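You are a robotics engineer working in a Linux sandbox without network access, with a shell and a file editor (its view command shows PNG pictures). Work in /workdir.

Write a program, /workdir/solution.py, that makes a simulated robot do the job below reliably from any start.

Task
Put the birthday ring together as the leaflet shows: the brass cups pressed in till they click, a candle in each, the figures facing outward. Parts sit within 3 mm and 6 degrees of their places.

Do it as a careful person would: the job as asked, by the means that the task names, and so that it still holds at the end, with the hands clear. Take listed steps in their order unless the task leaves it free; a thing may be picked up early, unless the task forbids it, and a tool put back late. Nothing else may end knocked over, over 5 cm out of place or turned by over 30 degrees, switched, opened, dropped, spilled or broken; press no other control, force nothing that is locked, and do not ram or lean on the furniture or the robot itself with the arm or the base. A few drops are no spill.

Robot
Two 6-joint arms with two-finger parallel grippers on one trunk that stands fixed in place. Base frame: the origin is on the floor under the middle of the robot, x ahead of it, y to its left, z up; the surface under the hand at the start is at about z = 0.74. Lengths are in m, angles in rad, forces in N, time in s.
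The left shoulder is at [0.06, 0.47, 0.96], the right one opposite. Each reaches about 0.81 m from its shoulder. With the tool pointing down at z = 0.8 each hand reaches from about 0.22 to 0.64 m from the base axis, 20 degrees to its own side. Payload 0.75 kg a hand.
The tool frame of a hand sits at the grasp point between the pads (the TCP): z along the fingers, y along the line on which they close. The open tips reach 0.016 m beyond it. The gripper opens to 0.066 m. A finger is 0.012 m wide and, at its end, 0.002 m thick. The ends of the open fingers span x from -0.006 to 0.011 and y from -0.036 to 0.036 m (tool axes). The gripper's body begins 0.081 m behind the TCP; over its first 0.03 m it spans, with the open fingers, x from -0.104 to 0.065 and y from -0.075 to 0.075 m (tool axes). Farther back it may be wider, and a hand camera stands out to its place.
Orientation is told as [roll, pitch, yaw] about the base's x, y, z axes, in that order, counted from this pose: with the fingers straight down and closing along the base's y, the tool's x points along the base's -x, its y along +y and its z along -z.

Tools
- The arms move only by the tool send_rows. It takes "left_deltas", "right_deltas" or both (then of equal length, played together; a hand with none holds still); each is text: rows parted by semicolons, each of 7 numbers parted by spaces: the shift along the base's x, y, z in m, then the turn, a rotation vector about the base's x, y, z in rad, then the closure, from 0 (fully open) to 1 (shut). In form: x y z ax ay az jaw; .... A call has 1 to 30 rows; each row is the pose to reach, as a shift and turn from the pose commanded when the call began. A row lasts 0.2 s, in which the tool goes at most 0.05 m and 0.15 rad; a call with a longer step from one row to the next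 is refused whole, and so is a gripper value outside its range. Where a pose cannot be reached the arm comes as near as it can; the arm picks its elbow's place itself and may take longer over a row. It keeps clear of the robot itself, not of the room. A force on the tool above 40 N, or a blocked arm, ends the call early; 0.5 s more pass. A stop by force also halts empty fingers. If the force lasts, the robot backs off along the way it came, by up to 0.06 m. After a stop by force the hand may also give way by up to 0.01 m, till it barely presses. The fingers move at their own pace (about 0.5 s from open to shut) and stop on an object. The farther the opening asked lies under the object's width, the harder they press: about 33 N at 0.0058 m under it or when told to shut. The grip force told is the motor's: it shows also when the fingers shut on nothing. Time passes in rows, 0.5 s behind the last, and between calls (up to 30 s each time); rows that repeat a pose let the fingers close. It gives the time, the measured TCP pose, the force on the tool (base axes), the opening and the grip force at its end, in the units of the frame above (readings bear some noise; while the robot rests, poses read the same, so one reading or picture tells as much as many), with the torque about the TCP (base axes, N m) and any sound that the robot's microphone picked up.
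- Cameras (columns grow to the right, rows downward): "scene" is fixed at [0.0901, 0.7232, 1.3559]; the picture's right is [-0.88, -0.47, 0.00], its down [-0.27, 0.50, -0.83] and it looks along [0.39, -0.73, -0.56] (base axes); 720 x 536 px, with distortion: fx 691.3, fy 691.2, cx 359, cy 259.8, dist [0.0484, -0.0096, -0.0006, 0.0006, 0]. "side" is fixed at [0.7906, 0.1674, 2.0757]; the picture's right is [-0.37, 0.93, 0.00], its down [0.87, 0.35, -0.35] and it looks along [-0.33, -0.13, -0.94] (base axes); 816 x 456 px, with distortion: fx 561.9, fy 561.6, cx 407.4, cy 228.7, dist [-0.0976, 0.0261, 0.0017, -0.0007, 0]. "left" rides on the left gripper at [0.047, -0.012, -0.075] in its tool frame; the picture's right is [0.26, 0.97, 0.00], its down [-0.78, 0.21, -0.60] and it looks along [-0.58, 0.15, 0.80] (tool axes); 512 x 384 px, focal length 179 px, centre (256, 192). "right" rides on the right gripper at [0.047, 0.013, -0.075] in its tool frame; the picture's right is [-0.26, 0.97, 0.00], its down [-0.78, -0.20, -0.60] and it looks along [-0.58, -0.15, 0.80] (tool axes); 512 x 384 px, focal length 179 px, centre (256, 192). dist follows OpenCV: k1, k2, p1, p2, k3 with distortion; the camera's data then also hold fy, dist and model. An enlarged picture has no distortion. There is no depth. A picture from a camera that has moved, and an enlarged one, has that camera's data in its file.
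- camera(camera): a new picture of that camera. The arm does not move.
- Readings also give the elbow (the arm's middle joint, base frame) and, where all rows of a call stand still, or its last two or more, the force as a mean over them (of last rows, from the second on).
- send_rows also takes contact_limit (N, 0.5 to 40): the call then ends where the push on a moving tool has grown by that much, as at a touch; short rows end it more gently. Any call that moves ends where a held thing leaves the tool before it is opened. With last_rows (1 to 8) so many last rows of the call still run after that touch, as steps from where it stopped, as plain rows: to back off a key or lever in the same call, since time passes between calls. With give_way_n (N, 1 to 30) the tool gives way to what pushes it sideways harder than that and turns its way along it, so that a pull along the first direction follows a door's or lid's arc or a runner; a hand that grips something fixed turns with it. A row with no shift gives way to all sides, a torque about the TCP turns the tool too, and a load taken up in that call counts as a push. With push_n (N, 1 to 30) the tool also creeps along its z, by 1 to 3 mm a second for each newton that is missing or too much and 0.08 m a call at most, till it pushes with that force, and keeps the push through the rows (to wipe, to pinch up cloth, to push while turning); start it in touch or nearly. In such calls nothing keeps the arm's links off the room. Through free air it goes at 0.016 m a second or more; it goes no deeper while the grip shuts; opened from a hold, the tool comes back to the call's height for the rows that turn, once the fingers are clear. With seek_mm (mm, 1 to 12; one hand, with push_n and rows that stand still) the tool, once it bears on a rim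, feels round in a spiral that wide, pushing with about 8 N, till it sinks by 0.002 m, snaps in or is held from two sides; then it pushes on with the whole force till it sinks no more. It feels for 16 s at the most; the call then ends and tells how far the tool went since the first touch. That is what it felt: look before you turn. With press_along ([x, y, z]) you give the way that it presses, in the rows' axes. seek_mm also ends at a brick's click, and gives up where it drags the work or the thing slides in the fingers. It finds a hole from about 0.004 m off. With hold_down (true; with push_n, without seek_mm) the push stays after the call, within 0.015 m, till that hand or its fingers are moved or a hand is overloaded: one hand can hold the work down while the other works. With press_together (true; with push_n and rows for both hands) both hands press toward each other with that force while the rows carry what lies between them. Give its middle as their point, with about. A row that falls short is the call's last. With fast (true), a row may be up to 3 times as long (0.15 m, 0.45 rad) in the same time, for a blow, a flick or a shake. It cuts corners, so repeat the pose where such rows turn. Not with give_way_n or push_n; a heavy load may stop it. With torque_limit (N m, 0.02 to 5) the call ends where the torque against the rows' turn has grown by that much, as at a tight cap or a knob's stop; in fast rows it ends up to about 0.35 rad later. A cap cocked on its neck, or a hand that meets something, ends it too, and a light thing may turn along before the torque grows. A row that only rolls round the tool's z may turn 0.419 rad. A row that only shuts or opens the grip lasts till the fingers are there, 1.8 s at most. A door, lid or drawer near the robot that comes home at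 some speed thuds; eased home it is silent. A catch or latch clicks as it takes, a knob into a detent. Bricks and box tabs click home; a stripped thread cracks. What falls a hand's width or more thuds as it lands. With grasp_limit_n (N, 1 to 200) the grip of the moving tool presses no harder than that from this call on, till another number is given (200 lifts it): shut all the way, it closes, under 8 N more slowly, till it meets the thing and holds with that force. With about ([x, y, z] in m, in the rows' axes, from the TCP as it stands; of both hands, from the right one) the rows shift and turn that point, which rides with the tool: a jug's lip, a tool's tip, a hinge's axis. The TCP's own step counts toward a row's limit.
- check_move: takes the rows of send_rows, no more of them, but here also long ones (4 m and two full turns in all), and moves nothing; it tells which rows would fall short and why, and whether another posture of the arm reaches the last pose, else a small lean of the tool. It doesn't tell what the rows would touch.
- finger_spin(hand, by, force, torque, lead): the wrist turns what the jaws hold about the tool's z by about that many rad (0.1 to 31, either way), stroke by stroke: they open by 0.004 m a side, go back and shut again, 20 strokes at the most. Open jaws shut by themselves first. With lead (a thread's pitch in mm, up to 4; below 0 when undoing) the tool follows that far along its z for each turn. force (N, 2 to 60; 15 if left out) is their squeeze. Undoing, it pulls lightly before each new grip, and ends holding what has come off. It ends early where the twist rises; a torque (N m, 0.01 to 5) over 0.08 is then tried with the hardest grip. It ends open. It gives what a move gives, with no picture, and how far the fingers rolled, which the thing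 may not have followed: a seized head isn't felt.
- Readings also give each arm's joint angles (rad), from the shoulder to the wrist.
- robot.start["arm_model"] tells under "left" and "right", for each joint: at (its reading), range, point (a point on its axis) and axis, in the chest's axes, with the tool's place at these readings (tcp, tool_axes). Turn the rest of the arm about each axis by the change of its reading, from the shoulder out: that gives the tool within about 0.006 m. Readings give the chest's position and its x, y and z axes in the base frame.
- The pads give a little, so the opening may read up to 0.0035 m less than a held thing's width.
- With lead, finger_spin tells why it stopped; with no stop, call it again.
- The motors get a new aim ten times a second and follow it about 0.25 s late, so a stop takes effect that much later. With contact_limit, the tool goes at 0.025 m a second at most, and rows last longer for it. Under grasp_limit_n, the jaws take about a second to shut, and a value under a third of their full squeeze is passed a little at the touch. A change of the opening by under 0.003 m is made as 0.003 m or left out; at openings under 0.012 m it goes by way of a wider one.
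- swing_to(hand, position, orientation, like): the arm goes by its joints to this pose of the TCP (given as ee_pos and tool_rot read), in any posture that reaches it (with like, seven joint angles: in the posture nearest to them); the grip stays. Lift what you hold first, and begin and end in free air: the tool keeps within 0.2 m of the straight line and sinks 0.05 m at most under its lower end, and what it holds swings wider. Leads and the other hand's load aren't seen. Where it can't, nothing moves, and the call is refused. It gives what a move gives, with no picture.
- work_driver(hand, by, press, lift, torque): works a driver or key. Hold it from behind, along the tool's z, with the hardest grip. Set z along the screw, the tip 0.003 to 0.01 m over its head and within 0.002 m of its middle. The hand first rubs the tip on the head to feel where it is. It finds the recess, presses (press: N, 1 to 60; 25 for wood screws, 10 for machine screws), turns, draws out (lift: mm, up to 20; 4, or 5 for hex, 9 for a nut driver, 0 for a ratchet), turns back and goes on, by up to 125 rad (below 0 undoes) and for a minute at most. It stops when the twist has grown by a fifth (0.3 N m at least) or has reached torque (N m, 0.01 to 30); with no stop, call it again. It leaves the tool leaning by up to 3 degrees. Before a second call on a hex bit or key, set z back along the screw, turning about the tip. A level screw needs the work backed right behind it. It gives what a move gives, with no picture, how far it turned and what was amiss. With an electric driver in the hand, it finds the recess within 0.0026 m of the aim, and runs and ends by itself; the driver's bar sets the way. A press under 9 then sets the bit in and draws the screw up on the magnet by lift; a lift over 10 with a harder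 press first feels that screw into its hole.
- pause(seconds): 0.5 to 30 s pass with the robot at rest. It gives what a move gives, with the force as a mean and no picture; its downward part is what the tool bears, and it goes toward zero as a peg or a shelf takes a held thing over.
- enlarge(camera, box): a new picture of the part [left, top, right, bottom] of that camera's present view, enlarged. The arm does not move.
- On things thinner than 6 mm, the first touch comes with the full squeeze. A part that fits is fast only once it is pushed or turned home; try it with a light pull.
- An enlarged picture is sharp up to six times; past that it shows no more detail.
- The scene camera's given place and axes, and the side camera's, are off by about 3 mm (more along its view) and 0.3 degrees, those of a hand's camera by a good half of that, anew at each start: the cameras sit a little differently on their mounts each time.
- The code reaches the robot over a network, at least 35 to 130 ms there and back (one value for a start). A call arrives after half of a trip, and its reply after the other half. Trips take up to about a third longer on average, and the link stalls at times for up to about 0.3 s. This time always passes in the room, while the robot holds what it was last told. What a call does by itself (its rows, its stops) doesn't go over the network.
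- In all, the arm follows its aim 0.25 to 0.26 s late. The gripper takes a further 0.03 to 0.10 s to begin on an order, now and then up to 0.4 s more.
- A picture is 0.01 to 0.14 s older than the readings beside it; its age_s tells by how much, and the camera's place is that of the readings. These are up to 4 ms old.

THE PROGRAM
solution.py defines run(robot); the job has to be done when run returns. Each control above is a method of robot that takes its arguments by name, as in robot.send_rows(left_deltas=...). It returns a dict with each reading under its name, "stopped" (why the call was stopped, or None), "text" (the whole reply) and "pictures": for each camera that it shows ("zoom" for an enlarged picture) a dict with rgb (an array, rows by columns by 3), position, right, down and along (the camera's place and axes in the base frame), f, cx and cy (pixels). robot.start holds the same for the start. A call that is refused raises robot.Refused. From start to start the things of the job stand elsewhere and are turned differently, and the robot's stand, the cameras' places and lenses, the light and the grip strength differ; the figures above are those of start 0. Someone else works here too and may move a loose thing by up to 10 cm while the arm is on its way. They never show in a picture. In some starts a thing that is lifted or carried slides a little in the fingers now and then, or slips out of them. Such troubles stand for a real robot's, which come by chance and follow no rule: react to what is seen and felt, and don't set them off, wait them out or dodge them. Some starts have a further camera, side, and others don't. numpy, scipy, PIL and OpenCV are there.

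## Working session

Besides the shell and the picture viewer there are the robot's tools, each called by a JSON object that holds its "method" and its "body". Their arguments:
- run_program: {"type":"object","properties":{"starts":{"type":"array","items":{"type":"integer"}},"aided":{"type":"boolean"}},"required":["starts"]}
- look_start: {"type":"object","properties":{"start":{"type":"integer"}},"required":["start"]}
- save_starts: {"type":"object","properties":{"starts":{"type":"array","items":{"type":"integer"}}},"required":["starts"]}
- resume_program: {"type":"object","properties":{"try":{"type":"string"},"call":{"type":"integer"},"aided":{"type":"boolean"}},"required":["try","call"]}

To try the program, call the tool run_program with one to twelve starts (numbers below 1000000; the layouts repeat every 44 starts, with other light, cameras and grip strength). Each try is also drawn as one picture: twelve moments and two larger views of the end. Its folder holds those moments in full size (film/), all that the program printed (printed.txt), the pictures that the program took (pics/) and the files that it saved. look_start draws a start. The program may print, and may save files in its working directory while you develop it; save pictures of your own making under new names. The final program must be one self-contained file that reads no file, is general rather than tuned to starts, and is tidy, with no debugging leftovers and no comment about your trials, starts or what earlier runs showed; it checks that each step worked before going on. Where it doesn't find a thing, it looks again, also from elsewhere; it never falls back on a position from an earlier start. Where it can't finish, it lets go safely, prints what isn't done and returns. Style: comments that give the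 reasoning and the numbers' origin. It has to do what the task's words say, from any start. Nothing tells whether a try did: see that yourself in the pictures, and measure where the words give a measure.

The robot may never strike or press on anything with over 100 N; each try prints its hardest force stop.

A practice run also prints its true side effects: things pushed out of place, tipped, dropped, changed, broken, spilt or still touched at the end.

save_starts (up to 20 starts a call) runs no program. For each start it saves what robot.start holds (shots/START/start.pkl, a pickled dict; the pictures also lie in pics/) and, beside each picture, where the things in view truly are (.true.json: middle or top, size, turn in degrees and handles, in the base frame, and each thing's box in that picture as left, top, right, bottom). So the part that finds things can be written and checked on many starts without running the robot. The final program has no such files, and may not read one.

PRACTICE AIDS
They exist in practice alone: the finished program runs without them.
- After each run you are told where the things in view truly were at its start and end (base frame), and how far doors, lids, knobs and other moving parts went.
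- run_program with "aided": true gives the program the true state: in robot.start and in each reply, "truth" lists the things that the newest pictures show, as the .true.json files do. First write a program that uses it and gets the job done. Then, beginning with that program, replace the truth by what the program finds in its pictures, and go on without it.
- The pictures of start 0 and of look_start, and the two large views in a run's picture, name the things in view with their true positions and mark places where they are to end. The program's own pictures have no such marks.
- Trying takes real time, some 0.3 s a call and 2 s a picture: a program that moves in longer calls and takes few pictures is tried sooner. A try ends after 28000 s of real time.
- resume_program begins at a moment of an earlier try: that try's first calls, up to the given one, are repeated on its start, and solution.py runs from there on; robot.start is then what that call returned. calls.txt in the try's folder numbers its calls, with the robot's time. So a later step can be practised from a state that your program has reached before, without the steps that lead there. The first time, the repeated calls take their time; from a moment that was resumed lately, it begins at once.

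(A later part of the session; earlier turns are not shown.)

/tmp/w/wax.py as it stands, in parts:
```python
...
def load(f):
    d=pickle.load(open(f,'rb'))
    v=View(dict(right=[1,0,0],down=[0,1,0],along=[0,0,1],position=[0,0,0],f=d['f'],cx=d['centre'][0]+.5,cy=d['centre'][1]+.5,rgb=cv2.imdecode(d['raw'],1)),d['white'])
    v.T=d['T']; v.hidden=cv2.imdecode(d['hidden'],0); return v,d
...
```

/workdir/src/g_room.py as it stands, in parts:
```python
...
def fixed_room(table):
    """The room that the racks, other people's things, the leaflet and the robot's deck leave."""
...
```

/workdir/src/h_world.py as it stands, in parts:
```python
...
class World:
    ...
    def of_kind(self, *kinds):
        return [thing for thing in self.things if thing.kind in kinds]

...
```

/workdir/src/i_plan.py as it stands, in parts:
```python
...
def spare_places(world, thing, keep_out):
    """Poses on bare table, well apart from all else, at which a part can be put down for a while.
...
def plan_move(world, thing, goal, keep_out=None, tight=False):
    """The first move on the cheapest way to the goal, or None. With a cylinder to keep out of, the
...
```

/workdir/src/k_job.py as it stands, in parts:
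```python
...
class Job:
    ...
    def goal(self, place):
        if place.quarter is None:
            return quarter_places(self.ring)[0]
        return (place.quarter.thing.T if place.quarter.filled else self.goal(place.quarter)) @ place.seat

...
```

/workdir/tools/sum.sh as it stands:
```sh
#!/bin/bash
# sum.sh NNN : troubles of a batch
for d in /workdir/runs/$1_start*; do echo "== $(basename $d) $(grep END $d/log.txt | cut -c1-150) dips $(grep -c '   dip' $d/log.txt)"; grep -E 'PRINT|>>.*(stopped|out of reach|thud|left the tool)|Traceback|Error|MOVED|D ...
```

{"method": "run_program", "body": {"starts": [450,494,538,582,626,482,526,570,614,441,485,454], "aided": true}}

```text
start 450: the program ran to its end; ended at 1251 s after 832 calls; force stops 0; side effects: none; picture: runs/060_start450/film.png
truly, at the start (base frame, m): ring quarter middle [0.518, 0.095, 0.749], turned -62.0 degrees; ring quarter middle [0.534, 0.281, 0.749], turned 5.0 degrees; ring quarter middle [0.342, 0.025, 0.749], turned 150.0 degrees; ring quarter middle [0.372, 0.257, 0.749], turned -57.0 degrees; birthday candle middle [0.559, -0.135, 0.785], turned -175.0 degrees; birthday candle middle [0.562, -0.174, 0.785], turned -175.0 degrees; birthday candle middle [0.566, -0.212, 0.785], turned -175.0 degrees; birthday candle middle [0.569, -0.251, 0.785], turned -175.0 degrees; birthday candle middle [0.573, -0.29, 0.785], turned -175.0 degrees; heart figure middle [0.722, -0.274, 0.764], turned 148.0 degrees; flower figure middle [0.39, -0.278, 0.749], turned -83.0 degrees; five figure middle [0.362, -0.141, 0.771], turned 3.0 degrees; brass candle cup middle [0.486, -0.064, 0.752], turned 70.0 degrees; brass candle cup middle [0.287, -0.144, 0.752], turned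 169.0 degrees; brass candle cup middle [0.33, -0.284, 0.752], turned 152.0 degrees; brass candle cup middle [0.252, -0.273, 0.752], turned 73.0 degrees
truly, at the end (base frame, m): ring quarter middle [0.433, -0.025, 0.749], turned -122.0 degrees; ring quarter middle [0.409, 0.077, 0.749], turned -32.0 degrees; ring quarter middle [0.307, 0.054, 0.749], turned 58.0 degrees; ring quarter middle [0.331, -0.049, 0.749], turned 148.0 degrees; birthday candle middle [0.419, -0.053, 0.798], turned -34.0 degrees; birthday candle middle [0.437, 0.063, 0.798], turned -84.0 degrees; birthday candle middle [0.383, 0.096, 0.798], turned -73.0 degrees; birthday candle middle [0.288, 0.028, 0.798], turned 163.0 degrees; birthday candle middle [0.303, -0.034, 0.798], turned -131.0 degrees; heart figure middle [0.357, -0.067, 0.771], turned 171.0 degrees; flower figure middle [0.451, 0.001, 0.775], turned -99.0 degrees; five figure middle [0.321, 0.082, 0.778], turned -145.0 degrees; brass candle cup middle [0.418, -0.053, 0.761], turned 43.0 degrees; brass candle cup middle [0.437, 0.063, 0.761], turned -33.0 degrees; brass candle cup middle [0.303, -0.034, 0.761], turned -153.0 degrees; brass candle cup middle [0.288, 0.028, 0.761], turned -12.0 degrees
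undone 0

start 494: the program did not end by itself; ended at 914 s after 655 calls; force stops 0; side effects: none; picture: runs/060_start494/film.png
truly, at the start (base frame, m): ring quarter middle [0.518, 0.095, 0.749], turned -62.0 degrees; ring quarter middle [0.534, 0.281, 0.749], turned 5.0 degrees; ring quarter middle [0.342, 0.025, 0.749], turned 150.0 degrees; ring quarter middle [0.372, 0.257, 0.749], turned -57.0 degrees; birthday candle middle [0.559, -0.135, 0.785], turned -175.0 degrees; birthday candle middle [0.562, -0.174, 0.785], turned -175.0 degrees; birthday candle middle [0.566, -0.212, 0.785], turned -175.0 degrees; birthday candle middle [0.569, -0.251, 0.785], turned -175.0 degrees; birthday candle middle [0.573, -0.29, 0.785], turned -175.0 degrees; heart figure middle [0.722, -0.274, 0.764], turned 148.0 degrees; flower figure middle [0.39, -0.278, 0.749], turned -83.0 degrees; five figure middle [0.362, -0.141, 0.771], turned 3.0 degrees; brass candle cup middle [0.486, -0.064, 0.752], turned 70.0 degrees; brass candle cup middle [0.287, -0.144, 0.752], turned 169.0 degrees; brass candle cup middle [0.33, -0.284, 0.752], turned 152.0 degrees; brass candle cup middle [0.252, -0.273, 0.752], turned 73.0 degrees
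truly, at the end (base frame, m): ring quarter middle [0.359, 0.076, 0.749], turned -1.0 degrees; ring quarter middle [0.284, 0.004, 0.749], turned 89.0 degrees; ring quarter middle [0.356, -0.071, 0.749], turned 179.0 degrees; ring quarter middle [0.431, 0.001, 0.749], turned -91.0 degrees; birthday candle middle [0.391, 0.078, 0.798], turned -90.0 degrees; birthday candle middle [0.282, 0.035, 0.798], turned -77.0 degrees; birthday candle middle [0.28, -0.027, 0.798], turned 163.0 degrees; birthday candle middle [0.387, -0.074, 0.798], turned 146.0 degrees; birthday candle middle [0.433, -0.031, 0.798], turned -149.0 degrees; heart figure middle [0.722, -0.274, 0.764], turned 148.0 degrees; flower figure middle [0.39, -0.278, 0.749], turned -83.0 degrees; five figure middle [0.324, -0.072, 0.778], turned -24.0 degrees; brass candle cup middle [0.391, 0.077, 0.761], turned 121.0 degrees; brass candle cup middle [0.282, 0.035, 0.761], turned 179.0 degrees; brass candle cup middle [0.387, -0.074, 0.761], turned -153.0 degrees; brass candle cup middle [0.433, -0.031, 0.761], turned -148.0 degrees

start 538: the program ran to its end; ended at 1321 s after 872 calls; force stops 0; side effects: none; picture: runs/060_start538/film.png
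truly, at the start (base frame, m): ring quarter middle [0.518, 0.095, 0.749], turned -62.0 degrees; ring quarter middle [0.534, 0.281, 0.749], turned 5.0 degrees; ring quarter middle [0.342, 0.025, 0.749], turned 150.0 degrees; ring quarter middle [0.372, 0.257, 0.749], turned -57.0 degrees; birthday candle middle [0.559, -0.135, 0.785], turned -175.0 degrees; birthday candle middle [0.562, -0.174, 0.785], turned -175.0 degrees; birthday candle middle [0.566, -0.212, 0.785], turned -175.0 degrees; birthday candle middle [0.569, -0.251, 0.785], turned -175.0 degrees; birthday candle middle [0.573, -0.29, 0.785], turned -175.0 degrees; heart figure middle [0.722, -0.274, 0.764], turned 148.0 degrees; flower figure middle [0.39, -0.278, 0.749], turned -83.0 degrees; five figure middle [0.362, -0.141, 0.771], turned 3.0 degrees; brass candle cup middle [0.486, -0.064, 0.752], turned 70.0 degrees; brass candle cup middle [0.287, -0.144, 0.752], turned 169.0 degrees; brass candle cup middle [0.33, -0.284, 0.752], turned 152.0 degrees; brass candle cup middle [0.252, -0.273, 0.752], turned 73.0 degrees
truly, at the end (base frame, m): ring quarter middle [0.43, -0.029, 0.749], turned -122.0 degrees; ring quarter middle [0.406, 0.074, 0.749], turned -32.0 degrees; ring quarter middle [0.304, 0.05, 0.749], turned 58.0 degrees; ring quarter middle [0.328, -0.052, 0.749], turned 148.0 degrees; birthday candle middle [0.416, -0.056, 0.798], turned 153.0 degrees; birthday candle middle [0.434, 0.059, 0.798], turned -96.0 degrees; birthday candle middle [0.381, 0.092, 0.798], turned -77.0 degrees; birthday candle middle [0.286, 0.024, 0.798], turned 164.0 degrees; birthday candle middle [0.3, -0.038, 0.798], turned -130.0 degrees; heart figure middle [0.354, -0.071, 0.771], turned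 172.0 degrees; flower figure middle [0.449, -0.003, 0.775], turned -99.0 degrees; five figure middle [0.318, 0.078, 0.778], turned -144.0 degrees; brass candle cup middle [0.416, -0.057, 0.761], turned -153.0 degrees; brass candle cup middle [0.434, 0.059, 0.761], turned -68.0 degrees; brass candle cup middle [0.3, -0.038, 0.761], turned 176.0 degrees; brass candle cup middle [0.285, 0.024, 0.761], turned -166.0 degrees
undone 0

start 582: the program ran to its end; ended at 1165 s after 800 calls; force stops 0; side effects: none; picture: runs/060_start582/film.png
truly, at the start (base frame, m): ring quarter middle [0.518, 0.095, 0.749], turned -62.0 degrees; ring quarter middle [0.534, 0.281, 0.749], turned 5.0 degrees; ring quarter middle [0.342, 0.026, 0.749], turned 150.0 degrees; ring quarter middle [0.372, 0.257, 0.749], turned -57.0 degrees; birthday candle middle [0.559, -0.135, 0.785], turned -175.0 degrees; birthday candle middle [0.563, -0.173, 0.785], turned -175.0 degrees; birthday candle middle [0.566, -0.212, 0.785], turned -175.0 degrees; birthday candle middle [0.569, -0.251, 0.785], turned -175.0 degrees; birthday candle middle [0.573, -0.29, 0.785], turned -175.0 degrees; heart figure middle [0.722, -0.274, 0.764], turned 148.0 degrees; flower figure middle [0.39, -0.278, 0.749], turned -83.0 degrees; five figure middle [0.362, -0.141, 0.771], turned 3.0 degrees; brass candle cup middle [0.486, -0.064, 0.752], turned 71.0 degrees; brass candle cup middle [0.287, -0.144, 0.752], turned 169.0 degrees; brass candle cup middle [0.33, -0.284, 0.752], turned 152.0 degrees; brass candle cup middle [0.252, -0.273, 0.752], turned 73.0 degrees
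truly, at the end (base frame, m): ring quarter middle [0.421, -0.007, 0.749], turned -92.0 degrees; ring quarter middle [0.35, 0.069, 0.749], turned -2.0 degrees; ring quarter middle [0.273, -0.002, 0.749], turned 88.0 degrees; ring quarter middle [0.345, -0.078, 0.749], turned 178.0 degrees; birthday candle middle [0.423, -0.039, 0.798], turned -49.0 degrees; birthday candle middle [0.381, 0.07, 0.798], turned -80.0 degrees; birthday candle middle [0.319, 0.073, 0.798], turned 161.0 degrees; birthday candle middle [0.27, -0.033, 0.798], turned 173.0 degrees; birthday candle middle [0.313, -0.079, 0.798], turned -147.0 degrees; heart figure middle [0.377, -0.081, 0.771], turned -160.0 degrees; flower figure middle [0.425, 0.024, 0.775], turned -69.0 degrees; five figure middle [0.272, 0.03, 0.778], turned -114.0 degrees; brass candle cup middle [0.423, -0.039, 0.761], turned 56.0 degrees; brass candle cup middle [0.381, 0.07, 0.761], turned -31.0 degrees; brass candle cup middle [0.313, -0.079, 0.761], turned -165.0 degrees; brass candle cup middle [0.27, -0.033, 0.761], turned 88.0 degrees
undone 0

start 626: the program ran to its end; ended at 1145 s after 778 calls; force stops 0; side effects: none; picture: runs/060_start626/film.png
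truly, at the start (base frame, m): ring quarter middle [0.518, 0.095, 0.749], turned -62.0 degrees; ring quarter middle [0.534, 0.281, 0.749], turned 5.0 degrees; ring quarter middle [0.342, 0.025, 0.749], turned 150.0 degrees; ring quarter middle [0.372, 0.257, 0.749], turned -57.0 degrees; birthday candle middle [0.559, -0.135, 0.785], turned -175.0 degrees; birthday candle middle [0.562, -0.174, 0.785], turned -175.0 degrees; birthday candle middle [0.566, -0.212, 0.785], turned -175.0 degrees; birthday candle middle [0.569, -0.251, 0.785], turned -175.0 degrees; birthday candle middle [0.573, -0.29, 0.785], turned -175.0 degrees; heart figure middle [0.722, -0.274, 0.764], turned 148.0 degrees; flower figure middle [0.39, -0.278, 0.749], turned -83.0 degrees; five figure middle [0.362, -0.141, 0.771], turned 3.0 degrees; brass candle cup middle [0.486, -0.064, 0.752], turned 70.0 degrees; brass candle cup middle [0.287, -0.144, 0.752], turned 169.0 degrees; brass candle cup middle [0.33, -0.284, 0.752], turned 152.0 degrees; brass candle cup middle [0.252, -0.273, 0.752], turned 73.0 degrees
truly, at the end (base frame, m): ring quarter middle [0.434, -0.027, 0.749], turned -119.0 degrees; ring quarter middle [0.405, 0.074, 0.749], turned -30.0 degrees; ring quarter middle [0.305, 0.047, 0.749], turned 61.0 degrees; ring quarter middle [0.333, -0.054, 0.749], turned 150.0 degrees; birthday candle middle [0.421, -0.055, 0.798], turned -102.0 degrees; birthday candle middle [0.434, 0.061, 0.798], turned -89.0 degrees; birthday candle middle [0.379, 0.092, 0.798], turned -92.0 degrees; birthday candle middle [0.288, 0.02, 0.798], turned 176.0 degrees; birthday candle middle [0.305, -0.041, 0.798], turned -131.0 degrees; heart figure middle [0.36, -0.072, 0.771], turned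 173.0 degrees; flower figure middle [0.451, 0.0, 0.775], turned 83.0 degrees; five figure middle [0.318, 0.076, 0.778], turned -141.0 degrees; brass candle cup middle [0.42, -0.055, 0.761], turned 59.0 degrees; brass candle cup middle [0.434, 0.061, 0.761], turned -70.0 degrees; brass candle cup middle [0.305, -0.041, 0.761], turned -135.0 degrees; brass candle cup middle [0.288, 0.02, 0.761], turned -147.0 degrees
undone 0

start 482: the program ran to its end; ended at 1115 s after 827 calls; force stops 0; side effects: none; picture: runs/060_start482/film.png
truly, at the start (base frame, m): ring quarter middle [0.527, 0.035, 0.749], turned -37.0 degrees; ring quarter middle [0.529, 0.208, 0.749], turned -78.0 degrees; ring quarter middle [0.334, 0.227, 0.749], turned -85.0 degrees; ring quarter middle [0.428, 0.21, 0.749], turned -86.0 degrees; birthday candle middle [0.535, -0.174, 0.785], turned -171.0 degrees; birthday candle middle [0.541, -0.212, 0.785], turned -171.0 degrees; birthday candle middle [0.547, -0.251, 0.785], turned -171.0 degrees; birthday candle middle [0.553, -0.289, 0.785], turned -171.0 degrees; birthday candle middle [0.559, -0.328, 0.785], turned -171.0 degrees; heart figure middle [0.325, -0.182, 0.764], turned 106.0 degrees; flower figure middle [0.58, -0.08, 0.768], turned -163.0 degrees; five figure middle [0.692, -0.258, 0.771], turned 165.0 degrees; brass candle cup middle [0.351, 0.108, 0.752], turned 111.0 degrees; brass candle cup middle [0.298, 0.039, 0.752], turned 103.0 degrees; brass candle cup middle [0.396, -0.122, 0.752], turned -131.0 degrees; brass candle cup middle [0.364, -0.032, 0.752], turned -117.0 degrees
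truly, at the end (base frame, m): ring quarter middle [0.426, -0.042, 0.749], turned -92.0 degrees; ring quarter middle [0.354, 0.035, 0.749], turned -1.0 degrees; ring quarter middle [0.278, -0.037, 0.749], turned 88.0 degrees; ring quarter middle [0.35, -0.113, 0.749], turned 178.0 degrees; birthday candle middle [0.428, -0.073, 0.798], turned 152.0 degrees; birthday candle middle [0.386, 0.037, 0.798], turned -62.0 degrees; birthday candle middle [0.323, 0.038, 0.798], turned -30.0 degrees; birthday candle middle [0.275, -0.069, 0.798], turned 167.0 degrees; birthday candle middle [0.318, -0.115, 0.798], turned -138.0 degrees; heart figure middle [0.381, -0.117, 0.771], turned 21.0 degrees; flower figure middle [0.43, -0.01, 0.775], turned -70.0 degrees; five figure middle [0.277, -0.005, 0.778], turned -114.0 degrees; brass candle cup middle [0.386, 0.036, 0.761], turned 111.0 degrees; brass candle cup middle [0.275, -0.069, 0.761], turned 121.0 degrees; brass candle cup middle [0.318, -0.115, 0.761], turned -130.0 degrees; brass candle cup middle [0.323, 0.038, 0.761], turned -81.0 degrees
undone 0

start 526: the program ran to its end; ended at 1151 s after 852 calls; force stops 1, the hardest at 40 N; side effects: none; picture: runs/060_start526/film.png
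truly, at the start (base frame, m): ring quarter middle [0.527, 0.035, 0.749], turned -37.0 degrees; ring quarter middle [0.529, 0.208, 0.749], turned -78.0 degrees; ring quarter middle [0.334, 0.227, 0.749], turned -85.0 degrees; ring quarter middle [0.428, 0.209, 0.749], turned -86.0 degrees; birthday candle middle [0.534, -0.174, 0.785], turned -171.0 degrees; birthday candle middle [0.541, -0.212, 0.785], turned -171.0 degrees; birthday candle middle [0.547, -0.251, 0.785], turned -171.0 degrees; birthday candle middle [0.553, -0.289, 0.785], turned -171.0 degrees; birthday candle middle [0.559, -0.328, 0.785], turned -171.0 degrees; heart figure middle [0.324, -0.182, 0.764], turned 106.0 degrees; flower figure middle [0.58, -0.08, 0.768], turned -163.0 degrees; five figure middle [0.691, -0.258, 0.771], turned 165.0 degrees; brass candle cup middle [0.351, 0.108, 0.752], turned 111.0 degrees; brass candle cup middle [0.298, 0.039, 0.752], turned 103.0 degrees; brass candle cup middle [0.396, -0.122, 0.752], turned -131.0 degrees; brass candle cup middle [0.364, -0.032, 0.752], turned -117.0 degrees
truly, at the end (base frame, m): ring quarter middle [0.433, -0.044, 0.749], turned -92.0 degrees; ring quarter middle [0.361, 0.031, 0.749], turned -1.0 degrees; ring quarter middle [0.285, -0.041, 0.749], turned 89.0 degrees; ring quarter middle [0.358, -0.116, 0.749], turned 179.0 degrees; birthday candle middle [0.435, -0.076, 0.798], turned 152.0 degrees; birthday candle middle [0.393, 0.033, 0.798], turned 138.0 degrees; birthday candle middle [0.33, 0.035, 0.798], turned -31.0 degrees; birthday candle middle [0.282, -0.073, 0.798], turned 151.0 degrees; birthday candle middle [0.326, -0.118, 0.798], turned -136.0 degrees; heart figure middle [0.389, -0.119, 0.771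], turned 21.0 degrees; flower figure middle [0.437, -0.013, 0.775], turned -70.0 degrees; five figure middle [0.283, -0.01, 0.778], turned -114.0 degrees; brass candle cup middle [0.393, 0.033, 0.761], turned 105.0 degrees; brass candle cup middle [0.282, -0.073, 0.761], turned 154.0 degrees; brass candle cup middle [0.435, -0.076, 0.761], turned -78.0 degrees; brass candle cup middle [0.329, 0.034, 0.761], turned -114.0 degrees
undone 0

start 570: the program ran to its end; ended at 1171 s after 821 calls; force stops 0; side effects: none; picture: runs/060_start570/film.png
truly, at the start (base frame, m): ring quarter middle [0.527, 0.035, 0.749], turned -37.0 degrees; ring quarter middle [0.529, 0.208, 0.749], turned -78.0 degrees; ring quarter middle [0.334, 0.227, 0.749], turned -85.0 degrees; ring quarter middle [0.428, 0.209, 0.749], turned -86.0 degrees; birthday candle middle [0.534, -0.174, 0.785], turned -171.0 degrees; birthday candle middle [0.541, -0.212, 0.785], turned -171.0 degrees; birthday candle middle [0.547, -0.251, 0.785], turned -171.0 degrees; birthday candle middle [0.553, -0.289, 0.785], turned -171.0 degrees; birthday candle middle [0.559, -0.328, 0.785], turned -171.0 degrees; heart figure middle [0.324, -0.182, 0.764], turned 106.0 degrees; flower figure middle [0.58, -0.08, 0.768], turned -163.0 degrees; five figure middle [0.691, -0.258, 0.771], turned 165.0 degrees; brass candle cup middle [0.351, 0.108, 0.752], turned 111.0 degrees; brass candle cup middle [0.298, 0.039, 0.752], turned 103.0 degrees; brass candle cup middle [0.396, -0.122, 0.752], turned -131.0 degrees; brass candle cup middle [0.364, -0.032, 0.752], turned -117.0 degrees
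truly, at the end (base frame, m): ring quarter middle [0.43, -0.037, 0.749], turned -88.0 degrees; ring quarter middle [0.353, 0.035, 0.749], turned 2.0 degrees; ring quarter middle [0.282, -0.041, 0.749], turned 92.0 degrees; ring quarter middle [0.358, -0.113, 0.749], turned -178.0 degrees; birthday candle middle [0.434, -0.068, 0.798], turned 158.0 degrees; birthday candle middle [0.385, 0.039, 0.798], turned -54.0 degrees; birthday candle middle [0.322, 0.037, 0.798], turned -26.0 degrees; birthday candle middle [0.28, -0.073, 0.798], turned 173.0 degrees; birthday candle middle [0.327, -0.116, 0.798], turned -129.0 degrees; heart figure middle [0.39, -0.114, 0.771], turned 24.0 degrees; flower figure middle [0.431, -0.005, 0.775], turned -66.0 degrees; five figure middle [0.279, -0.01, 0.778], turned -110.0 degrees; brass candle cup middle [0.385, 0.039, 0.761], turned 124.0 degrees; brass candle cup middle [0.322, 0.036, 0.761], turned 129.0 degrees; brass candle cup middle [0.434, -0.068, 0.761], turned -102.0 degrees; brass candle cup middle [0.281, -0.073, 0.761], turned -88.0 degrees
undone 0

start 614: the program ran to its end; ended at 1077 s after 763 calls; force stops 0; side effects: none; picture: runs/060_start614/film.png
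truly, at the start (base frame, m): ring quarter middle [0.527, 0.035, 0.749], turned -37.0 degrees; ring quarter middle [0.529, 0.208, 0.749], turned -78.0 degrees; ring quarter middle [0.334, 0.227, 0.749], turned -85.0 degrees; ring quarter middle [0.428, 0.209, 0.749], turned -86.0 degrees; birthday candle middle [0.534, -0.174, 0.785], turned -171.0 degrees; birthday candle middle [0.541, -0.212, 0.785], turned -171.0 degrees; birthday candle middle [0.547, -0.251, 0.785], turned -171.0 degrees; birthday candle middle [0.553, -0.289, 0.785], turned -171.0 degrees; birthday candle middle [0.559, -0.328, 0.785], turned -171.0 degrees; heart figure middle [0.324, -0.182, 0.764], turned 106.0 degrees; flower figure middle [0.58, -0.08, 0.768], turned -163.0 degrees; five figure middle [0.691, -0.258, 0.771], turned 165.0 degrees; brass candle cup middle [0.351, 0.108, 0.752], turned 111.0 degrees; brass candle cup middle [0.298, 0.039, 0.752], turned 103.0 degrees; brass candle cup middle [0.396, -0.122, 0.752], turned -131.0 degrees; brass candle cup middle [0.364, -0.032, 0.752], turned -117.0 degrees
truly, at the end (base frame, m): ring quarter middle [0.428, -0.04, 0.749], turned -90.0 degrees; ring quarter middle [0.354, 0.034, 0.749], turned 0.0 degrees; ring quarter middle [0.28, -0.04, 0.749], turned 90.0 degrees; ring quarter middle [0.354, -0.113, 0.749], turned 180.0 degrees; birthday candle middle [0.43, -0.071, 0.798], turned 154.0 degrees; birthday candle middle [0.386, 0.036, 0.798], turned -89.0 degrees; birthday candle middle [0.323, 0.036, 0.798], turned -31.0 degrees; birthday candle middle [0.278, -0.071, 0.798], turned 166.0 degrees; birthday candle middle [0.322, -0.116, 0.798], turned -138.0 degrees; heart figure middle [0.386, -0.116, 0.771],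 turned 22.0 degrees; flower figure middle [0.43, -0.009, 0.775], turned -68.0 degrees; five figure middle [0.278, -0.008, 0.778], turned -113.0 degrees; brass candle cup middle [0.386, 0.036, 0.761], turned 114.0 degrees; brass candle cup middle [0.322, -0.116, 0.761], turned 74.0 degrees; brass candle cup middle [0.277, -0.072, 0.761], turned -61.0 degrees; brass candle cup middle [0.322, 0.036, 0.761], turned -127.0 degrees
undone 0

start 441: the program ran to its end; ended at 1190 s after 830 calls; force stops 0; side effects: none; picture: runs/060_start441/film.png
truly, at the start (base frame, m): ring quarter middle [0.323, 0.025, 0.749], turned 86.0 degrees; ring quarter middle [0.508, 0.037, 0.749], turned -90.0 degrees; ring quarter middle [0.325, 0.204, 0.749], turned -84.0 degrees; ring quarter middle [0.52, 0.188, 0.749], turned -169.0 degrees; birthday candle middle [0.575, -0.204, 0.785], turned 180.0 degrees; birthday candle middle [0.575, -0.243, 0.785], turned 180.0 degrees; birthday candle middle [0.575, -0.282, 0.785], turned 180.0 degrees; birthday candle middle [0.575, -0.321, 0.785], turned 180.0 degrees; birthday candle middle [0.575, -0.36, 0.785], turned 180.0 degrees; heart figure middle [0.364, -0.174, 0.764], turned 70.0 degrees; flower figure middle [0.348, -0.241, 0.768], turned 80.0 degrees; five figure middle [0.386, -0.116, 0.771], turned 49.0 degrees; brass candle cup middle [0.255, -0.01, 0.752], turned 93.0 degrees; brass candle cup middle [0.505, -0.137, 0.752], turned -15.0 degrees; brass candle cup middle [0.444, 0.007, 0.752], turned -172.0 degrees; brass candle cup middle [0.717, -0.355, 0.752], turned 82.0 degrees
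truly, at the end (base frame, m): ring quarter middle [0.361, -0.159, 0.749], turned -180.0 degrees; ring quarter middle [0.435, -0.085, 0.749], turned -90.0 degrees; ring quarter middle [0.361, -0.011, 0.749], turned 0.0 degrees; ring quarter middle [0.287, -0.085, 0.749], turned 90.0 degrees; birthday candle middle [0.329, -0.161, 0.798], turned 144.0 degrees; birthday candle middle [0.437, -0.116, 0.798], turned 137.0 degrees; birthday candle middle [0.438, -0.053, 0.798], turned 152.0 degrees; birthday candle middle [0.329, -0.008, 0.798], turned 139.0 degrees; birthday candle middle [0.285, -0.053, 0.798], turned -131.0 degrees; heart figure middle [0.285, -0.116, 0.771], turned 113.0 degrees; flower figure middle [0.392, -0.161, 0.775], turned 22.0 degrees; five figure middle [0.392, -0.009, 0.778], turned 158.0 degrees; brass candle cup middle [0.329, -0.008, 0.761], turned 111.0 degrees; brass candle cup middle [0.437, -0.116, 0.761], turned -9.0 degrees; brass candle cup middle [0.437, -0.053, 0.761], turned -177.0 degrees; brass candle cup middle [0.285, -0.053, 0.761], turned -136.0 degrees
undone 0

start 485: the program ran to its end; ended at 1244 s after 824 calls; force stops 0; side effects: none; picture: runs/060_start485/film.png
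truly, at the start (base frame, m): ring quarter middle [0.323, 0.025, 0.749], turned 86.0 degrees; ring quarter middle [0.508, 0.037, 0.749], turned -90.0 degrees; ring quarter middle [0.325, 0.204, 0.749], turned -84.0 degrees; ring quarter middle [0.52, 0.188, 0.749], turned -169.0 degrees; birthday candle middle [0.575, -0.204, 0.785], turned 180.0 degrees; birthday candle middle [0.575, -0.243, 0.785], turned 180.0 degrees; birthday candle middle [0.575, -0.282, 0.785], turned 180.0 degrees; birthday candle middle [0.575, -0.321, 0.785], turned 180.0 degrees; birthday candle middle [0.575, -0.36, 0.785], turned 180.0 degrees; heart figure middle [0.364, -0.174, 0.764], turned 70.0 degrees; flower figure middle [0.348, -0.241, 0.768], turned 80.0 degrees; five figure middle [0.386, -0.116, 0.771], turned 49.0 degrees; brass candle cup middle [0.255, -0.01, 0.752], turned 93.0 degrees; brass candle cup middle [0.505, -0.137, 0.752], turned -15.0 degrees; brass candle cup middle [0.444, 0.007, 0.752], turned -172.0 degrees; brass candle cup middle [0.717, -0.355, 0.752], turned 82.0 degrees
truly, at the end (base frame, m): ring quarter middle [0.392, -0.045, 0.749], turned -150.0 degrees; ring quarter middle [0.419, 0.056, 0.749], turned -60.0 degrees; ring quarter middle [0.318, 0.083, 0.749], turned 30.0 degrees; ring quarter middle [0.292, -0.018, 0.749], turned 120.0 degrees; birthday candle middle [0.366, -0.064, 0.798], turned 157.0 degrees; birthday candle middle [0.437, 0.03, 0.798], turned -82.0 degrees; birthday candle middle [0.406, 0.084, 0.798], turned -79.0 degrees; birthday candle middle [0.29, 0.069, 0.798], turned -49.0 degrees; birthday candle middle [0.274, 0.008, 0.798], turned -119.0 degrees; heart figure middle [0.305, -0.047, 0.771], turned 142.0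 degrees; flower figure middle [0.421, -0.031, 0.775], turned 53.0 degrees; five figure middle [0.344, 0.101, 0.778], turned -172.0 degrees; brass candle cup middle [0.366, -0.063, 0.761], turned 180.0 degrees; brass candle cup middle [0.437, 0.03, 0.761], turned 87.0 degrees; brass candle cup middle [0.406, 0.084, 0.761], turned -167.0 degrees; brass candle cup middle [0.274, 0.008, 0.761], turned -146.0 degrees
undone 0

start 454: the program ran to its end; ended at 1685 s after 1172 calls; force stops 1, the hardest at 40 N; side effects: none; picture: runs/060_start454/film.png
truly, at the start (base frame, m): ring quarter middle [0.561, 0.022, 0.749], turned -3.0 degrees; ring quarter middle [0.586, 0.234, 0.749], turned 102.0 degrees; ring quarter middle [0.36, 0.163, 0.749], turned -121.0 degrees; ring quarter middle [0.485, 0.254, 0.749], turned -86.0 degrees; birthday candle middle [0.585, -0.115, 0.785], turned -168.0 degrees; birthday candle middle [0.593, -0.153, 0.785], turned -168.0 degrees; birthday candle middle [0.601, -0.191, 0.785], turned -168.0 degrees; birthday candle middle [0.61, -0.23, 0.785], turned -168.0 degrees; birthday candle middle [0.618, -0.268, 0.785], turned -168.0 degrees; heart figure middle [0.335, -0.087, 0.764], turned 87.0 degrees; flower figure middle [0.444, -0.038, 0.768], turned -165.0 degrees; five figure middle [0.434, -0.225, 0.771], turned -43.0 degrees; brass candle cup middle [0.459, -0.284, 0.752], turned -75.0 degrees; brass candle cup middle [0.391, -0.312, 0.752], turned -17.0 degrees; brass candle cup middle [0.563, 0.117, 0.752], turned -138.0 degrees; brass candle cup middle [0.34, -0.216, 0.752], turned 168.0 degrees
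truly, at the end (base frame, m): ring quarter middle [0.354, 0.0, 0.749], turned 32.0 degrees; ring quarter middle [0.33, -0.102, 0.749], turned 121.0 degrees; ring quarter middle [0.431, -0.126, 0.749], turned -149.0 degrees; ring quarter middle [0.456, -0.025, 0.749], turned -59.0 degrees; birthday candle middle [0.38, 0.019, 0.798], turned -104.0 degrees; birthday candle middle [0.312, -0.076, 0.798], turned 14.0 degrees; birthday candle middle [0.344, -0.13, 0.798], turned -99.0 degrees; birthday candle middle [0.46, -0.112, 0.798], turned -98.0 degrees; birthday candle middle [0.475, -0.05, 0.798], turned -134.0 degrees; heart figure middle [0.442, 0.003, 0.771], turned -37.0 degrees; flower figure middle [0.327, -0.015, 0.775], turned -125.0 degrees; five figure middle [0.406, -0.144, 0.778], turned 9.0 degrees; brass candle cup middle [0.46, -0.111, 0.761], turned -8.0 degrees; brass candle cup middle [0.344, -0.13, 0.761], turned 17.0 degrees; brass candle cup middle [0.475, -0.05, 0.761], turned -130.0 degrees; brass candle cup middle [0.311, -0.076, 0.761], turned -169.0 degrees
undone 0
```

```bash
cd /workdir; tools/sum.sh 060 8; tail -5 runs/060_start494/log.txt | cut -c1-200; tail -5 runs/060_start494/calls.txt | cut -c1-200; cat runs/060_start494/printed.txt | tail; ls -la --time-style=full-iso runs/060_start494 | sort -k7 | tail -6; free -g; df -h /workdir | tail -1; du -sh runs
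```

```text
== 060_start441 END 830 t 1189.9 cpu 79 [] dips 44
      1 MOVED 116 ring quarter [0.317, -0.062, 0.749] tilt 0 from belief 93 mm
      1  the blue quarter is not where it was.
== 060_start450 END 832 t 1251.2 cpu 85 [] dips 38
      1 MOVED 142 ring quarter [0.412, 0.202, 0.749] tilt 0 from belief 64 mm
      1  the red quarter is not where it was.
== 060_start454 END 1172 t 1685.2 cpu 140 [] dips 69
      2  the red quarter does not go in.
      1     >> 960 send_rows stopped in row 7 (right hand): the force on the tool passed its limit at 40 N (the readings are from after th
== 060_start482 END 827 t 1114.8 cpu 74 [] dips 34
== 060_start485 END 824 t 1243.5 cpu 71 [] dips 44
== 060_start494  dips 31
      1 MOVED 101 ring quarter [0.348, 0.208, 0.749] tilt 0 from belief 58 mm
      1  the red quarter is not where it was.
== 060_start526 END 852 t 1151.2 cpu 75 [] dips 42
      1     >> 458 send_rows stopped in row 8 (right hand): the force on the tool passed its limit at 40 N (the readings are from after th
== 060_start538 END 872 t 1321.2 cpu 110 [] dips 41
      1 MOVED 105 ring quarter [0.524, 0.223, 0.749] tilt 0 from belief 66 mm
      1  the green quarter is not where it was.
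      1 MOVED 107 ring quarter [0.517, 0.186, 0.749] tilt 0 from belief 103 mm
      1     >> 211 send_rows stopped in row 7 (right hand): the held thing left the tool; the commanded pose is now the measured one
      1  the red quarter slipped out of the fingers.
== 060_start570 END 821 t 1170.9 cpu 75 [] dips 32
      1 MOVED 150 ring quarter [0.565, 0.156, 0.749] tilt 0 from belief 57 mm
      1  the green quarter is not where it was.
== 060_start582 END 800 t 1164.6 cpu 86 [] dips 35
== 060_start614 END 763 t 1076.8 cpu 74 [] dips 30
== 060_start626 END 778 t 1144.6 cpu 80 [] dips 36
      1 MOVED 146 ring quarter [0.456, 0.235, 0.749] tilt 0 from belief 79 mm
      1  the red quarter is not where it was.
   dip 2 calls [-0.4 -0.4 -3.9 -3.2  5.6 -1.1] F [-8.3, -12.2, 1.9]
   sink 2 calls, to seat 6.1 went [ 0.7  1.  -7.4  2.6  0.7 -0.2] F [-6.1, -9.0, 15.2]
   fit o114 yellow 0.99/174 [-0.5  1.3  0.  -0.   0.2  8.5] five 0.99/93 [ 0.3  0.1 -0.2  7.1 -1.4  3.9]
  misfit a five in the yellow quarter 2.0 mm 0.6 deg
STEP call 655 t 914 a flower in the blue quarter ring [359.4   3.1] -1
651 909.8 s send_rows
652 910.5 s send_rows
653 911.5 s send_rows
654 913.5 s send_rows
655 913.6 s enlarge
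-rw-r--r--   1 agent agent   45857 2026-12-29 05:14:33.247311963 +0000 o114five.jpg
-rw-r--r--   1 agent agent   55071 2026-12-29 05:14:33.247901743 +0000 v114.pkl
-rw-r--r--   1 agent agent 3832087 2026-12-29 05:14:33.249520224 +0000 j655.pkl
-rw-r--r--   1 agent agent   21265 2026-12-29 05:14:33.249520224 +0000 log.txt
drwxr-xr-x   2 agent agent    4096 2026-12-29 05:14:53.618734623 +0000 film
drwxr-xr-x   4 agent agent   12288 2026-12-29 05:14:53.842734632 +0000 .
               total        used        free      shared  buff/cache   available
Mem:               3           0           2           0           1           3
Swap:              0           0           0
/dev/vda        252G   26G   56G  32% /
24G	runs
```

```bash
cd /workdir; dmesg 2>/dev/null | grep -i -E 'oom|killed' | tail -5; cat > /tmp/w/mem.py <<'E'
import sys,pickle,glob,re,resource,time,tracemalloc
sys.path[:0]=['/workdir/src','/workdir/tools']
from k_job import *
job=pickle.load(open('/workdir/runs/060_start494/j655.pkl','rb')); w=job.world; w.fixed=fixed_room(w.table)
rss=lambda:resource.getrusage(0).ru_maxrss//1024
print('base',rss())
tracemalloc.start()
def t(name,f):
    tracemalloc.reset_peak(); t0=time.process_time(); r=f(); print(name,'peak MB',tracemalloc.get_traced_memory()[1]>>20,'s %.1f'%(time.process_time()-t0),'rss',rss()); return r
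for kind in ('flower','heart'):
    th=w.of_kind(kind)[0]; goal=job.goal([p for p in job.places if p.kind==kind][0])
    t('spare',lambda:spare_places(w,th,None)); t('plan',lambda:plan_move(w,th,goal))
E
python3 /tmp/w/mem.py; nproc
```

```text
base 97
spare peak MB 245 s 2.7 rss 359
plan peak MB 259 s 7.2 rss 375
spare peak MB 78 s 0.4 rss 375
plan peak MB 93 s 3.1 rss 375
2
```

```bash
cd /workdir; sed -n 50,133p src/f_table.py; grep -n 'gap_between' src/*.py; grep -n 'def columns' -A16 src/b_shapes.py; sed -n 1,130p src/e_finding.py
```

```text
        self.leaflet = find_leaflet(views)
        points = grid_points(AREA, TABLE + LAYERS[0])
        self.cells = points[..., :2]
        total, weights, clear = 0.01, 0.01, []
        for view in views:
            known = np.zeros_like(view.hidden)
            for kind, T in parts:
                known |= cv2.dilate(view.draw(SOLIDS[kind], T), np.ones((7, 7), np.uint8))
            bare = bareness(view)
            clear.append(cv2.erode(np.max([bare, view.likeness("wood"), known], 0), np.ones((5, 5))))
            bare, weight = seen_at(view, points, bare, view.hidden | known)
            total, weights = total + bare * np.sqrt(weight), weights + np.sqrt(weight)
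        share = total / weights
        covered = share < 0.6

        # The floor shows along the map's near border; thin dark lines must not tie things to it.
        solid = ndimage.binary_opening(np.pad(covered, 2, "edge"), np.ones((4, 4)))[2:-2, 2:-2]
        labels, _ = ndimage.label(solid)
        floor = np.isin(labels, labels[0][labels[0] > 0])
        behind = np.zeros_like(floor)
        if self.leaflet is not None:
            behind = leaflet_distance(self.leaflet, points) < 3 * MM
        rim = ndimage.binary_dilation(floor, iterations=5)     # it lies in the robot's shadow
        taken = ndimage.binary_opening(covered & ~rim & ~behind, np.ones((3, 3)))

        # The gap to the next table shows only as a faint line, but a cup set down on it would tip.
        # So lines are sought that are under 2 cm wide and run straight ahead for 18 cm.
        dips = ndimage.maximum_filter(ndimage.grey_closing(share, (1, 7)) - share, (1, 3)) * ~behind
        gap = ndimage.binary_dilation(ndimage.median_filter(dips, (61, 1)) > 0.08, np.ones((61, 3)))

        # The wooden racks are boards 20 mm thick. Above that, the space over a taken cell is
        # empty from where one view sees the table, a board or a known part through it.
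        steps = np.arange(22, 200, 4) * MM
        stacks = points[taken][:, None] * [1, 1, 0] + np.outer(TABLE + steps, UP)
        empty = np.zeros(stacks.shape[:2], bool)
        for view, image in zip(views, clear):
            bare, weight = seen_at(view, stacks, image, view.hidden)
            empty |= (bare > 0.7) & (weight > 0)
        empty[:, -1] = True
        self.heights = np.zeros(taken.shape)
        self.heights[taken] = steps[empty.argmax(1)]

        under_parts = np.zeros_like(covered)
        for kind, T in parts:
            for x, y, radius, _ in columns(kind, T):
                under_parts |= norm(self.cells - [x, y]) < radius + 12 * MM
        self.bare = ((weights > 0.06) | under_parts) & ~taken & ~floor & ~behind & ~gap
        self.room = ndimage.distance_transform_edt(np.pad(self.bare, 1))[1:-1, 1:-1] * CELL
        tops = ndimage.maximum_filter(self.heights, 2, origin=-1)[::2, ::2]
        self.columns = np.c_[self.cells[::2, ::2][tops > 0] + CELL / 2,
                             np.full((tops > 0).sum(), CELL), TABLE + tops[tops > 0]]

    def room_at(self, places):
        """The radius of the bare patch round each of these places."""
        index = np.clip(np.rint((places - AREA[0]) / CELL).astype(int), 0, np.array(self.room.shape) - 1)
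        return self.room[index[..., 0], index[..., 1]]


def leaflet_distance(leaflet, points):
    """Distance from the leaflet and from the space behind it that its stand takes up."""
    u, v, out = np.moveaxis(apply(inverse(leaflet), points), -1, 0)
    beyond = np.maximum([np.abs(u) - LEAFLET_SIZE[0] / 2, v - LEAFLET_SIZE[1], out], 0)
    return np.sqrt((beyond ** 2).sum(0))


def columns(kind, T):
    """A part as upright cylinders that contain it: rows of x, y, radius and top."""
    if kind in QUARTERS:
        angle = np.linspace(-42, 42, 13) * DEG
        spine = np.vstack([np.c_[r * np.sin(angle), r * np.cos(angle) - 82, 0 * angle + 18]
                           for r in (69, 82, 95)] + [[64.3, -30.4, 18]])
        return np.insert(apply(T, spine * MM), 2, 9.5 * MM, axis=1)
    if kind in FIGURES and T[2, 2] > 0.9:
        half, top = corners(kind).max(0)[::2]
        spine = apply(T, [(x, 0, top) for x in np.linspace(-1, 1, 5) * (half - 5 * MM)] + [(0, 0, 17 * MM)])
        return np.insert(spine, 2, [7 * MM] * 5 + [11 * MM], axis=1)
    if abs(T[2, 2]) > 0.9:
        radius, top = corners(kind).max(0)[::2]
        ends = apply(T, np.outer([0, 0.5, 1], UP * top))
        return np.c_[ends[:, :2], [radius] * 3, np.maximum(ends[:, 2], ends[[0, 0, 2], 2])]
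    # A lying part is covered by thin columns over its corners and its core.
    points = apply(T, np.vstack([corners(kind), CORES[kind]]))
    cells = np.unique(np.rint(points[:, :2] / (5 * MM)), axis=0) * 5 * MM
    return np.c_[cells, np.tile([6 * MM if kind == "candle" else 4 * MM, points[:, 2].max()], (len(cells), 1))]
src/i_plan.py:21:def gap_between(a, b):
src/i_plan.py:90:            gap = np.minimum(gap_between(shapes, others),
src/i_plan.py:140:            gaps = [gap_between(shape[::2], place) for place in places[joined:QUARTERS.index(thing.kind)]]
from d_arm import *


# ---------------------------------------------------------------- finding the parts

CELL = 3 * MM
LAYERS = np.array([4, 11, 19, 28, 38, 49, 61]) * MM      # heights over the table
AREA = (np.array([0.14, -0.52]), np.array([0.82, 0.52]))  # all that the hands can reach on it


def grid_points(area, z):
    x, y = np.meshgrid(*(np.arange(low, high, CELL) for low, high in zip(*area)), indexing="ij")
    return np.stack([x, y, np.full_like(x, z)], -1)


def seen_at(view, points, image, hidden):
    """A picture's values at a grid of points, and weights that are zero where it shows none."""
    pixels = view.project(points)
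    depth = view.depth(points)
    shown = view.inside(pixels, 1) & (depth > 0.02) & (view.sample(pixels, hidden) == 0)
    # Pictures count by their sharpness, up to the half millimetre per pixel that is of use.
    return view.sample(pixels, image), shown * np.minimum(view.f / np.maximum(depth, 0.02) / 2000, 1) ** 2


def colour_volume(views, colour, area, layers, known=()):
    """How far the views agree on a colour in each cell of space. Things known hide their part; but
    something may have dropped on a quarter, so over one all counts that stands out from it."""
    points = np.concatenate([grid_points(area, TABLE + z) for z in layers])
    total = weights = 0.0
    for view in views:
        like, hidden, low = view.likeness(colour), view.hidden.copy(), np.zeros_like(view.hidden)
        for kind, T in known:
            mask = cv2.dilate(view.draw(SOLIDS[kind], T), np.ones((3, 3), np.uint8))
            if kind not in QUARTERS:
                hidden |= mask
            elif mask.any():
                low |= mask
                level = np.log(view.rgb[mask > 0] + 8.0)
                like[mask > 0] *= np.clip(norm(level - np.median(level, 0)) / 0.12 - 1, 0, 1)
        like, weight = seen_at(view, points, like, hidden)
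        weight *= (points[..., 2] > TABLE + RING_HEIGHT) | (view.sample(view.project(points), low) == 0)
        total, weights = total + like * weight, weights + weight
    # A cell that no picture shows speaks neither for the colour nor against it.
    volume = (total + 0.3 * 0.02) / (weights + 0.02)
    return volume.reshape(len(layers), -1, volume.shape[1])


def proposals(views, kind, area=AREA, known=(), anyhow=False, least=0.45):
    """Poses of a part that are filled with its colour: for one place after another, the best few."""
    layers = LAYERS[1:2] if kind in QUARTERS and not anyhow else LAYERS
    volume = colour_volume(views, SOLIDS[kind][0].colour, area, layers, known)
    seeds = np.argwhere(volume.max(0) > 0.55)
    volume = np.pad(volume, ((0, 0), (30, 30), (30, 30)))
    over = np.zeros(len(seeds), bool)
    for other, T in known:
        if other in QUARTERS and anyhow:
            gaps = norm(area[0] + seeds[:, None] * CELL - apply(T, CORES[other])[:, :2]).min(1)
            over |= gaps < (70 if kind in QUARTERS else 20) * MM
    rests = [(T, True) for T in resting_poses(kind, anyhow)] + [(T, over) for T in raised_poses(kind) if over.any()]
    options, ways, scores = [], [], []
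    for way, (rest, borne) in enumerate(rests):
        standing = abs(rest[2, 2]) > 0.9 and kind not in QUARTERS
        for yaw in range(0, 360 if not standing else 180 if kind in FIGURES else 1, 10):
            T = pose(rot_z(yaw * DEG)) @ rest
            core = apply(T, CORES[kind])
            middle = np.zeros(2) if kind in QUARTERS else core[:, :2].mean(0)
            cells = seeds[:, None] + 30 + np.rint((core[:, :2] - middle) / CELL).astype(int)
            layer = np.abs(core[:, 2:] - TABLE - layers).argmin(1)
            scores.append(volume[layer, cells[..., 0], cells[..., 1]].mean(1) * borne)
            options.append(shifted(T, np.r_[-middle, 0]))
            ways.append(way)
    scores = np.array(scores)
    apart = 70 * MM if kind in QUARTERS else 30 * MM if kind in FIGURES else 20 * MM
    while scores.size and scores.max() > least:
        near = norm(seeds - seeds[scores.max(0).argmax()]) * CELL < apart
        best, chosen = scores[:, near].max(1), []
        for i in np.argsort(-best):
            alike = [options[j] for j in chosen if ways[j] == ways[i]]
            if (best[i] > 0.75 * best.max() and len(alike) < 2
                    and all(norm(difference(options[i], T)[3:]) > 35 * DEG for T in alike)):
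                chosen.append(i)
        # Where a pose fits over a patch of cells, the patch's middle is taken.
        places = [area[0] + seeds[near][scores[i, near] > best[i] - 0.03].mean(0) * CELL for i in chosen]
        yield best.max(), [shifted(options[i], np.r_[place, 0]) for i, place in zip(chosen, places)]
        scores[:, near] = 0


def resting_body(kind, T, shift=5 * MM, yaw=15 * DEG):
    """A body for a part at rest. One that stands flat is no higher or more tipped than it is known
    to be, but for a candle, which has room to lean in its rack."""
    rise, tip = (0.2 * MM, 0.1 * DEG) if abs(T[2, 2]) > np.cos(3.5 * DEG) else (2 * MM, 4 * DEG)
    if kind == "candle" and T[2, 2] > 0.9:
        return Body(kind, T, spread([shift, shift, 2 * MM], [2 * DEG, 2 * DEG, yaw]), 15 * MM)
    return Body(kind, T, spread([shift, shift, rise], [tip, tip, yaw]))


def turned(T, point, vectors):
    """T turned about a point by each of some rotation vectors, all in its own frame."""
    return [T @ pose(turn(vector), point - turn(vector) @ point) for vector in vectors]


def tiltings(step, most):
    """Rotation vectors that tip the z axis every way, about step apart and up to most."""
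    return [np.r_[axis, 0] for angle in np.arange(step, most + step / 2, step)
            for axis in arc(0, 0, angle, 0, 360, int(2 * np.pi * np.sin(angle) / step) + 2)[1:]]


def nearby(kind, T):
    """Poses round T at which to start anew. Colour places a part only to a cell or two, and a
    quarter still less well along its arc; a fit may stick that far off."""
    along = np.outer([-20, -10, 10, 20] if kind in QUARTERS else [], UP) * DEG
    return ([shifted(T, np.r_[offset, 0]) for offset in arc(0, 0, 1.5 * CELL, 0, 300, 6)]
            + turned(T, np.array([0, -RING_RADIUS, 0]), along))


def tumbled(kind, T):
    """Poses near T in which a part may lean on something. A cup's colour tells nothing of its axis."""
    angle = (8 if kind in QUARTERS else 15 if kind == "candle" else 25) * DEG
    vectors = tiltings(30 * DEG, 150 * DEG) if kind == "cup" else np.vstack([np.eye(3), -np.eye(3)]) * angle
    return [T] + turned(T, CORES[kind].mean(0), vectors)


def showing(views, kind, T, most=5):
    """The views that show a part best."""
    def worth(view):
        core = apply(T, CORES[kind])
        pixels = view.project(core)
        share = np.mean(view.inside(pixels, 2) & ~view.lookup(view.hidden, pixels) & (view.depth(core) > 0.02))
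        return share ** 2 * view.f / norm(core.mean(0) - view.T[:3, 3]) * (share > 0.3)
```

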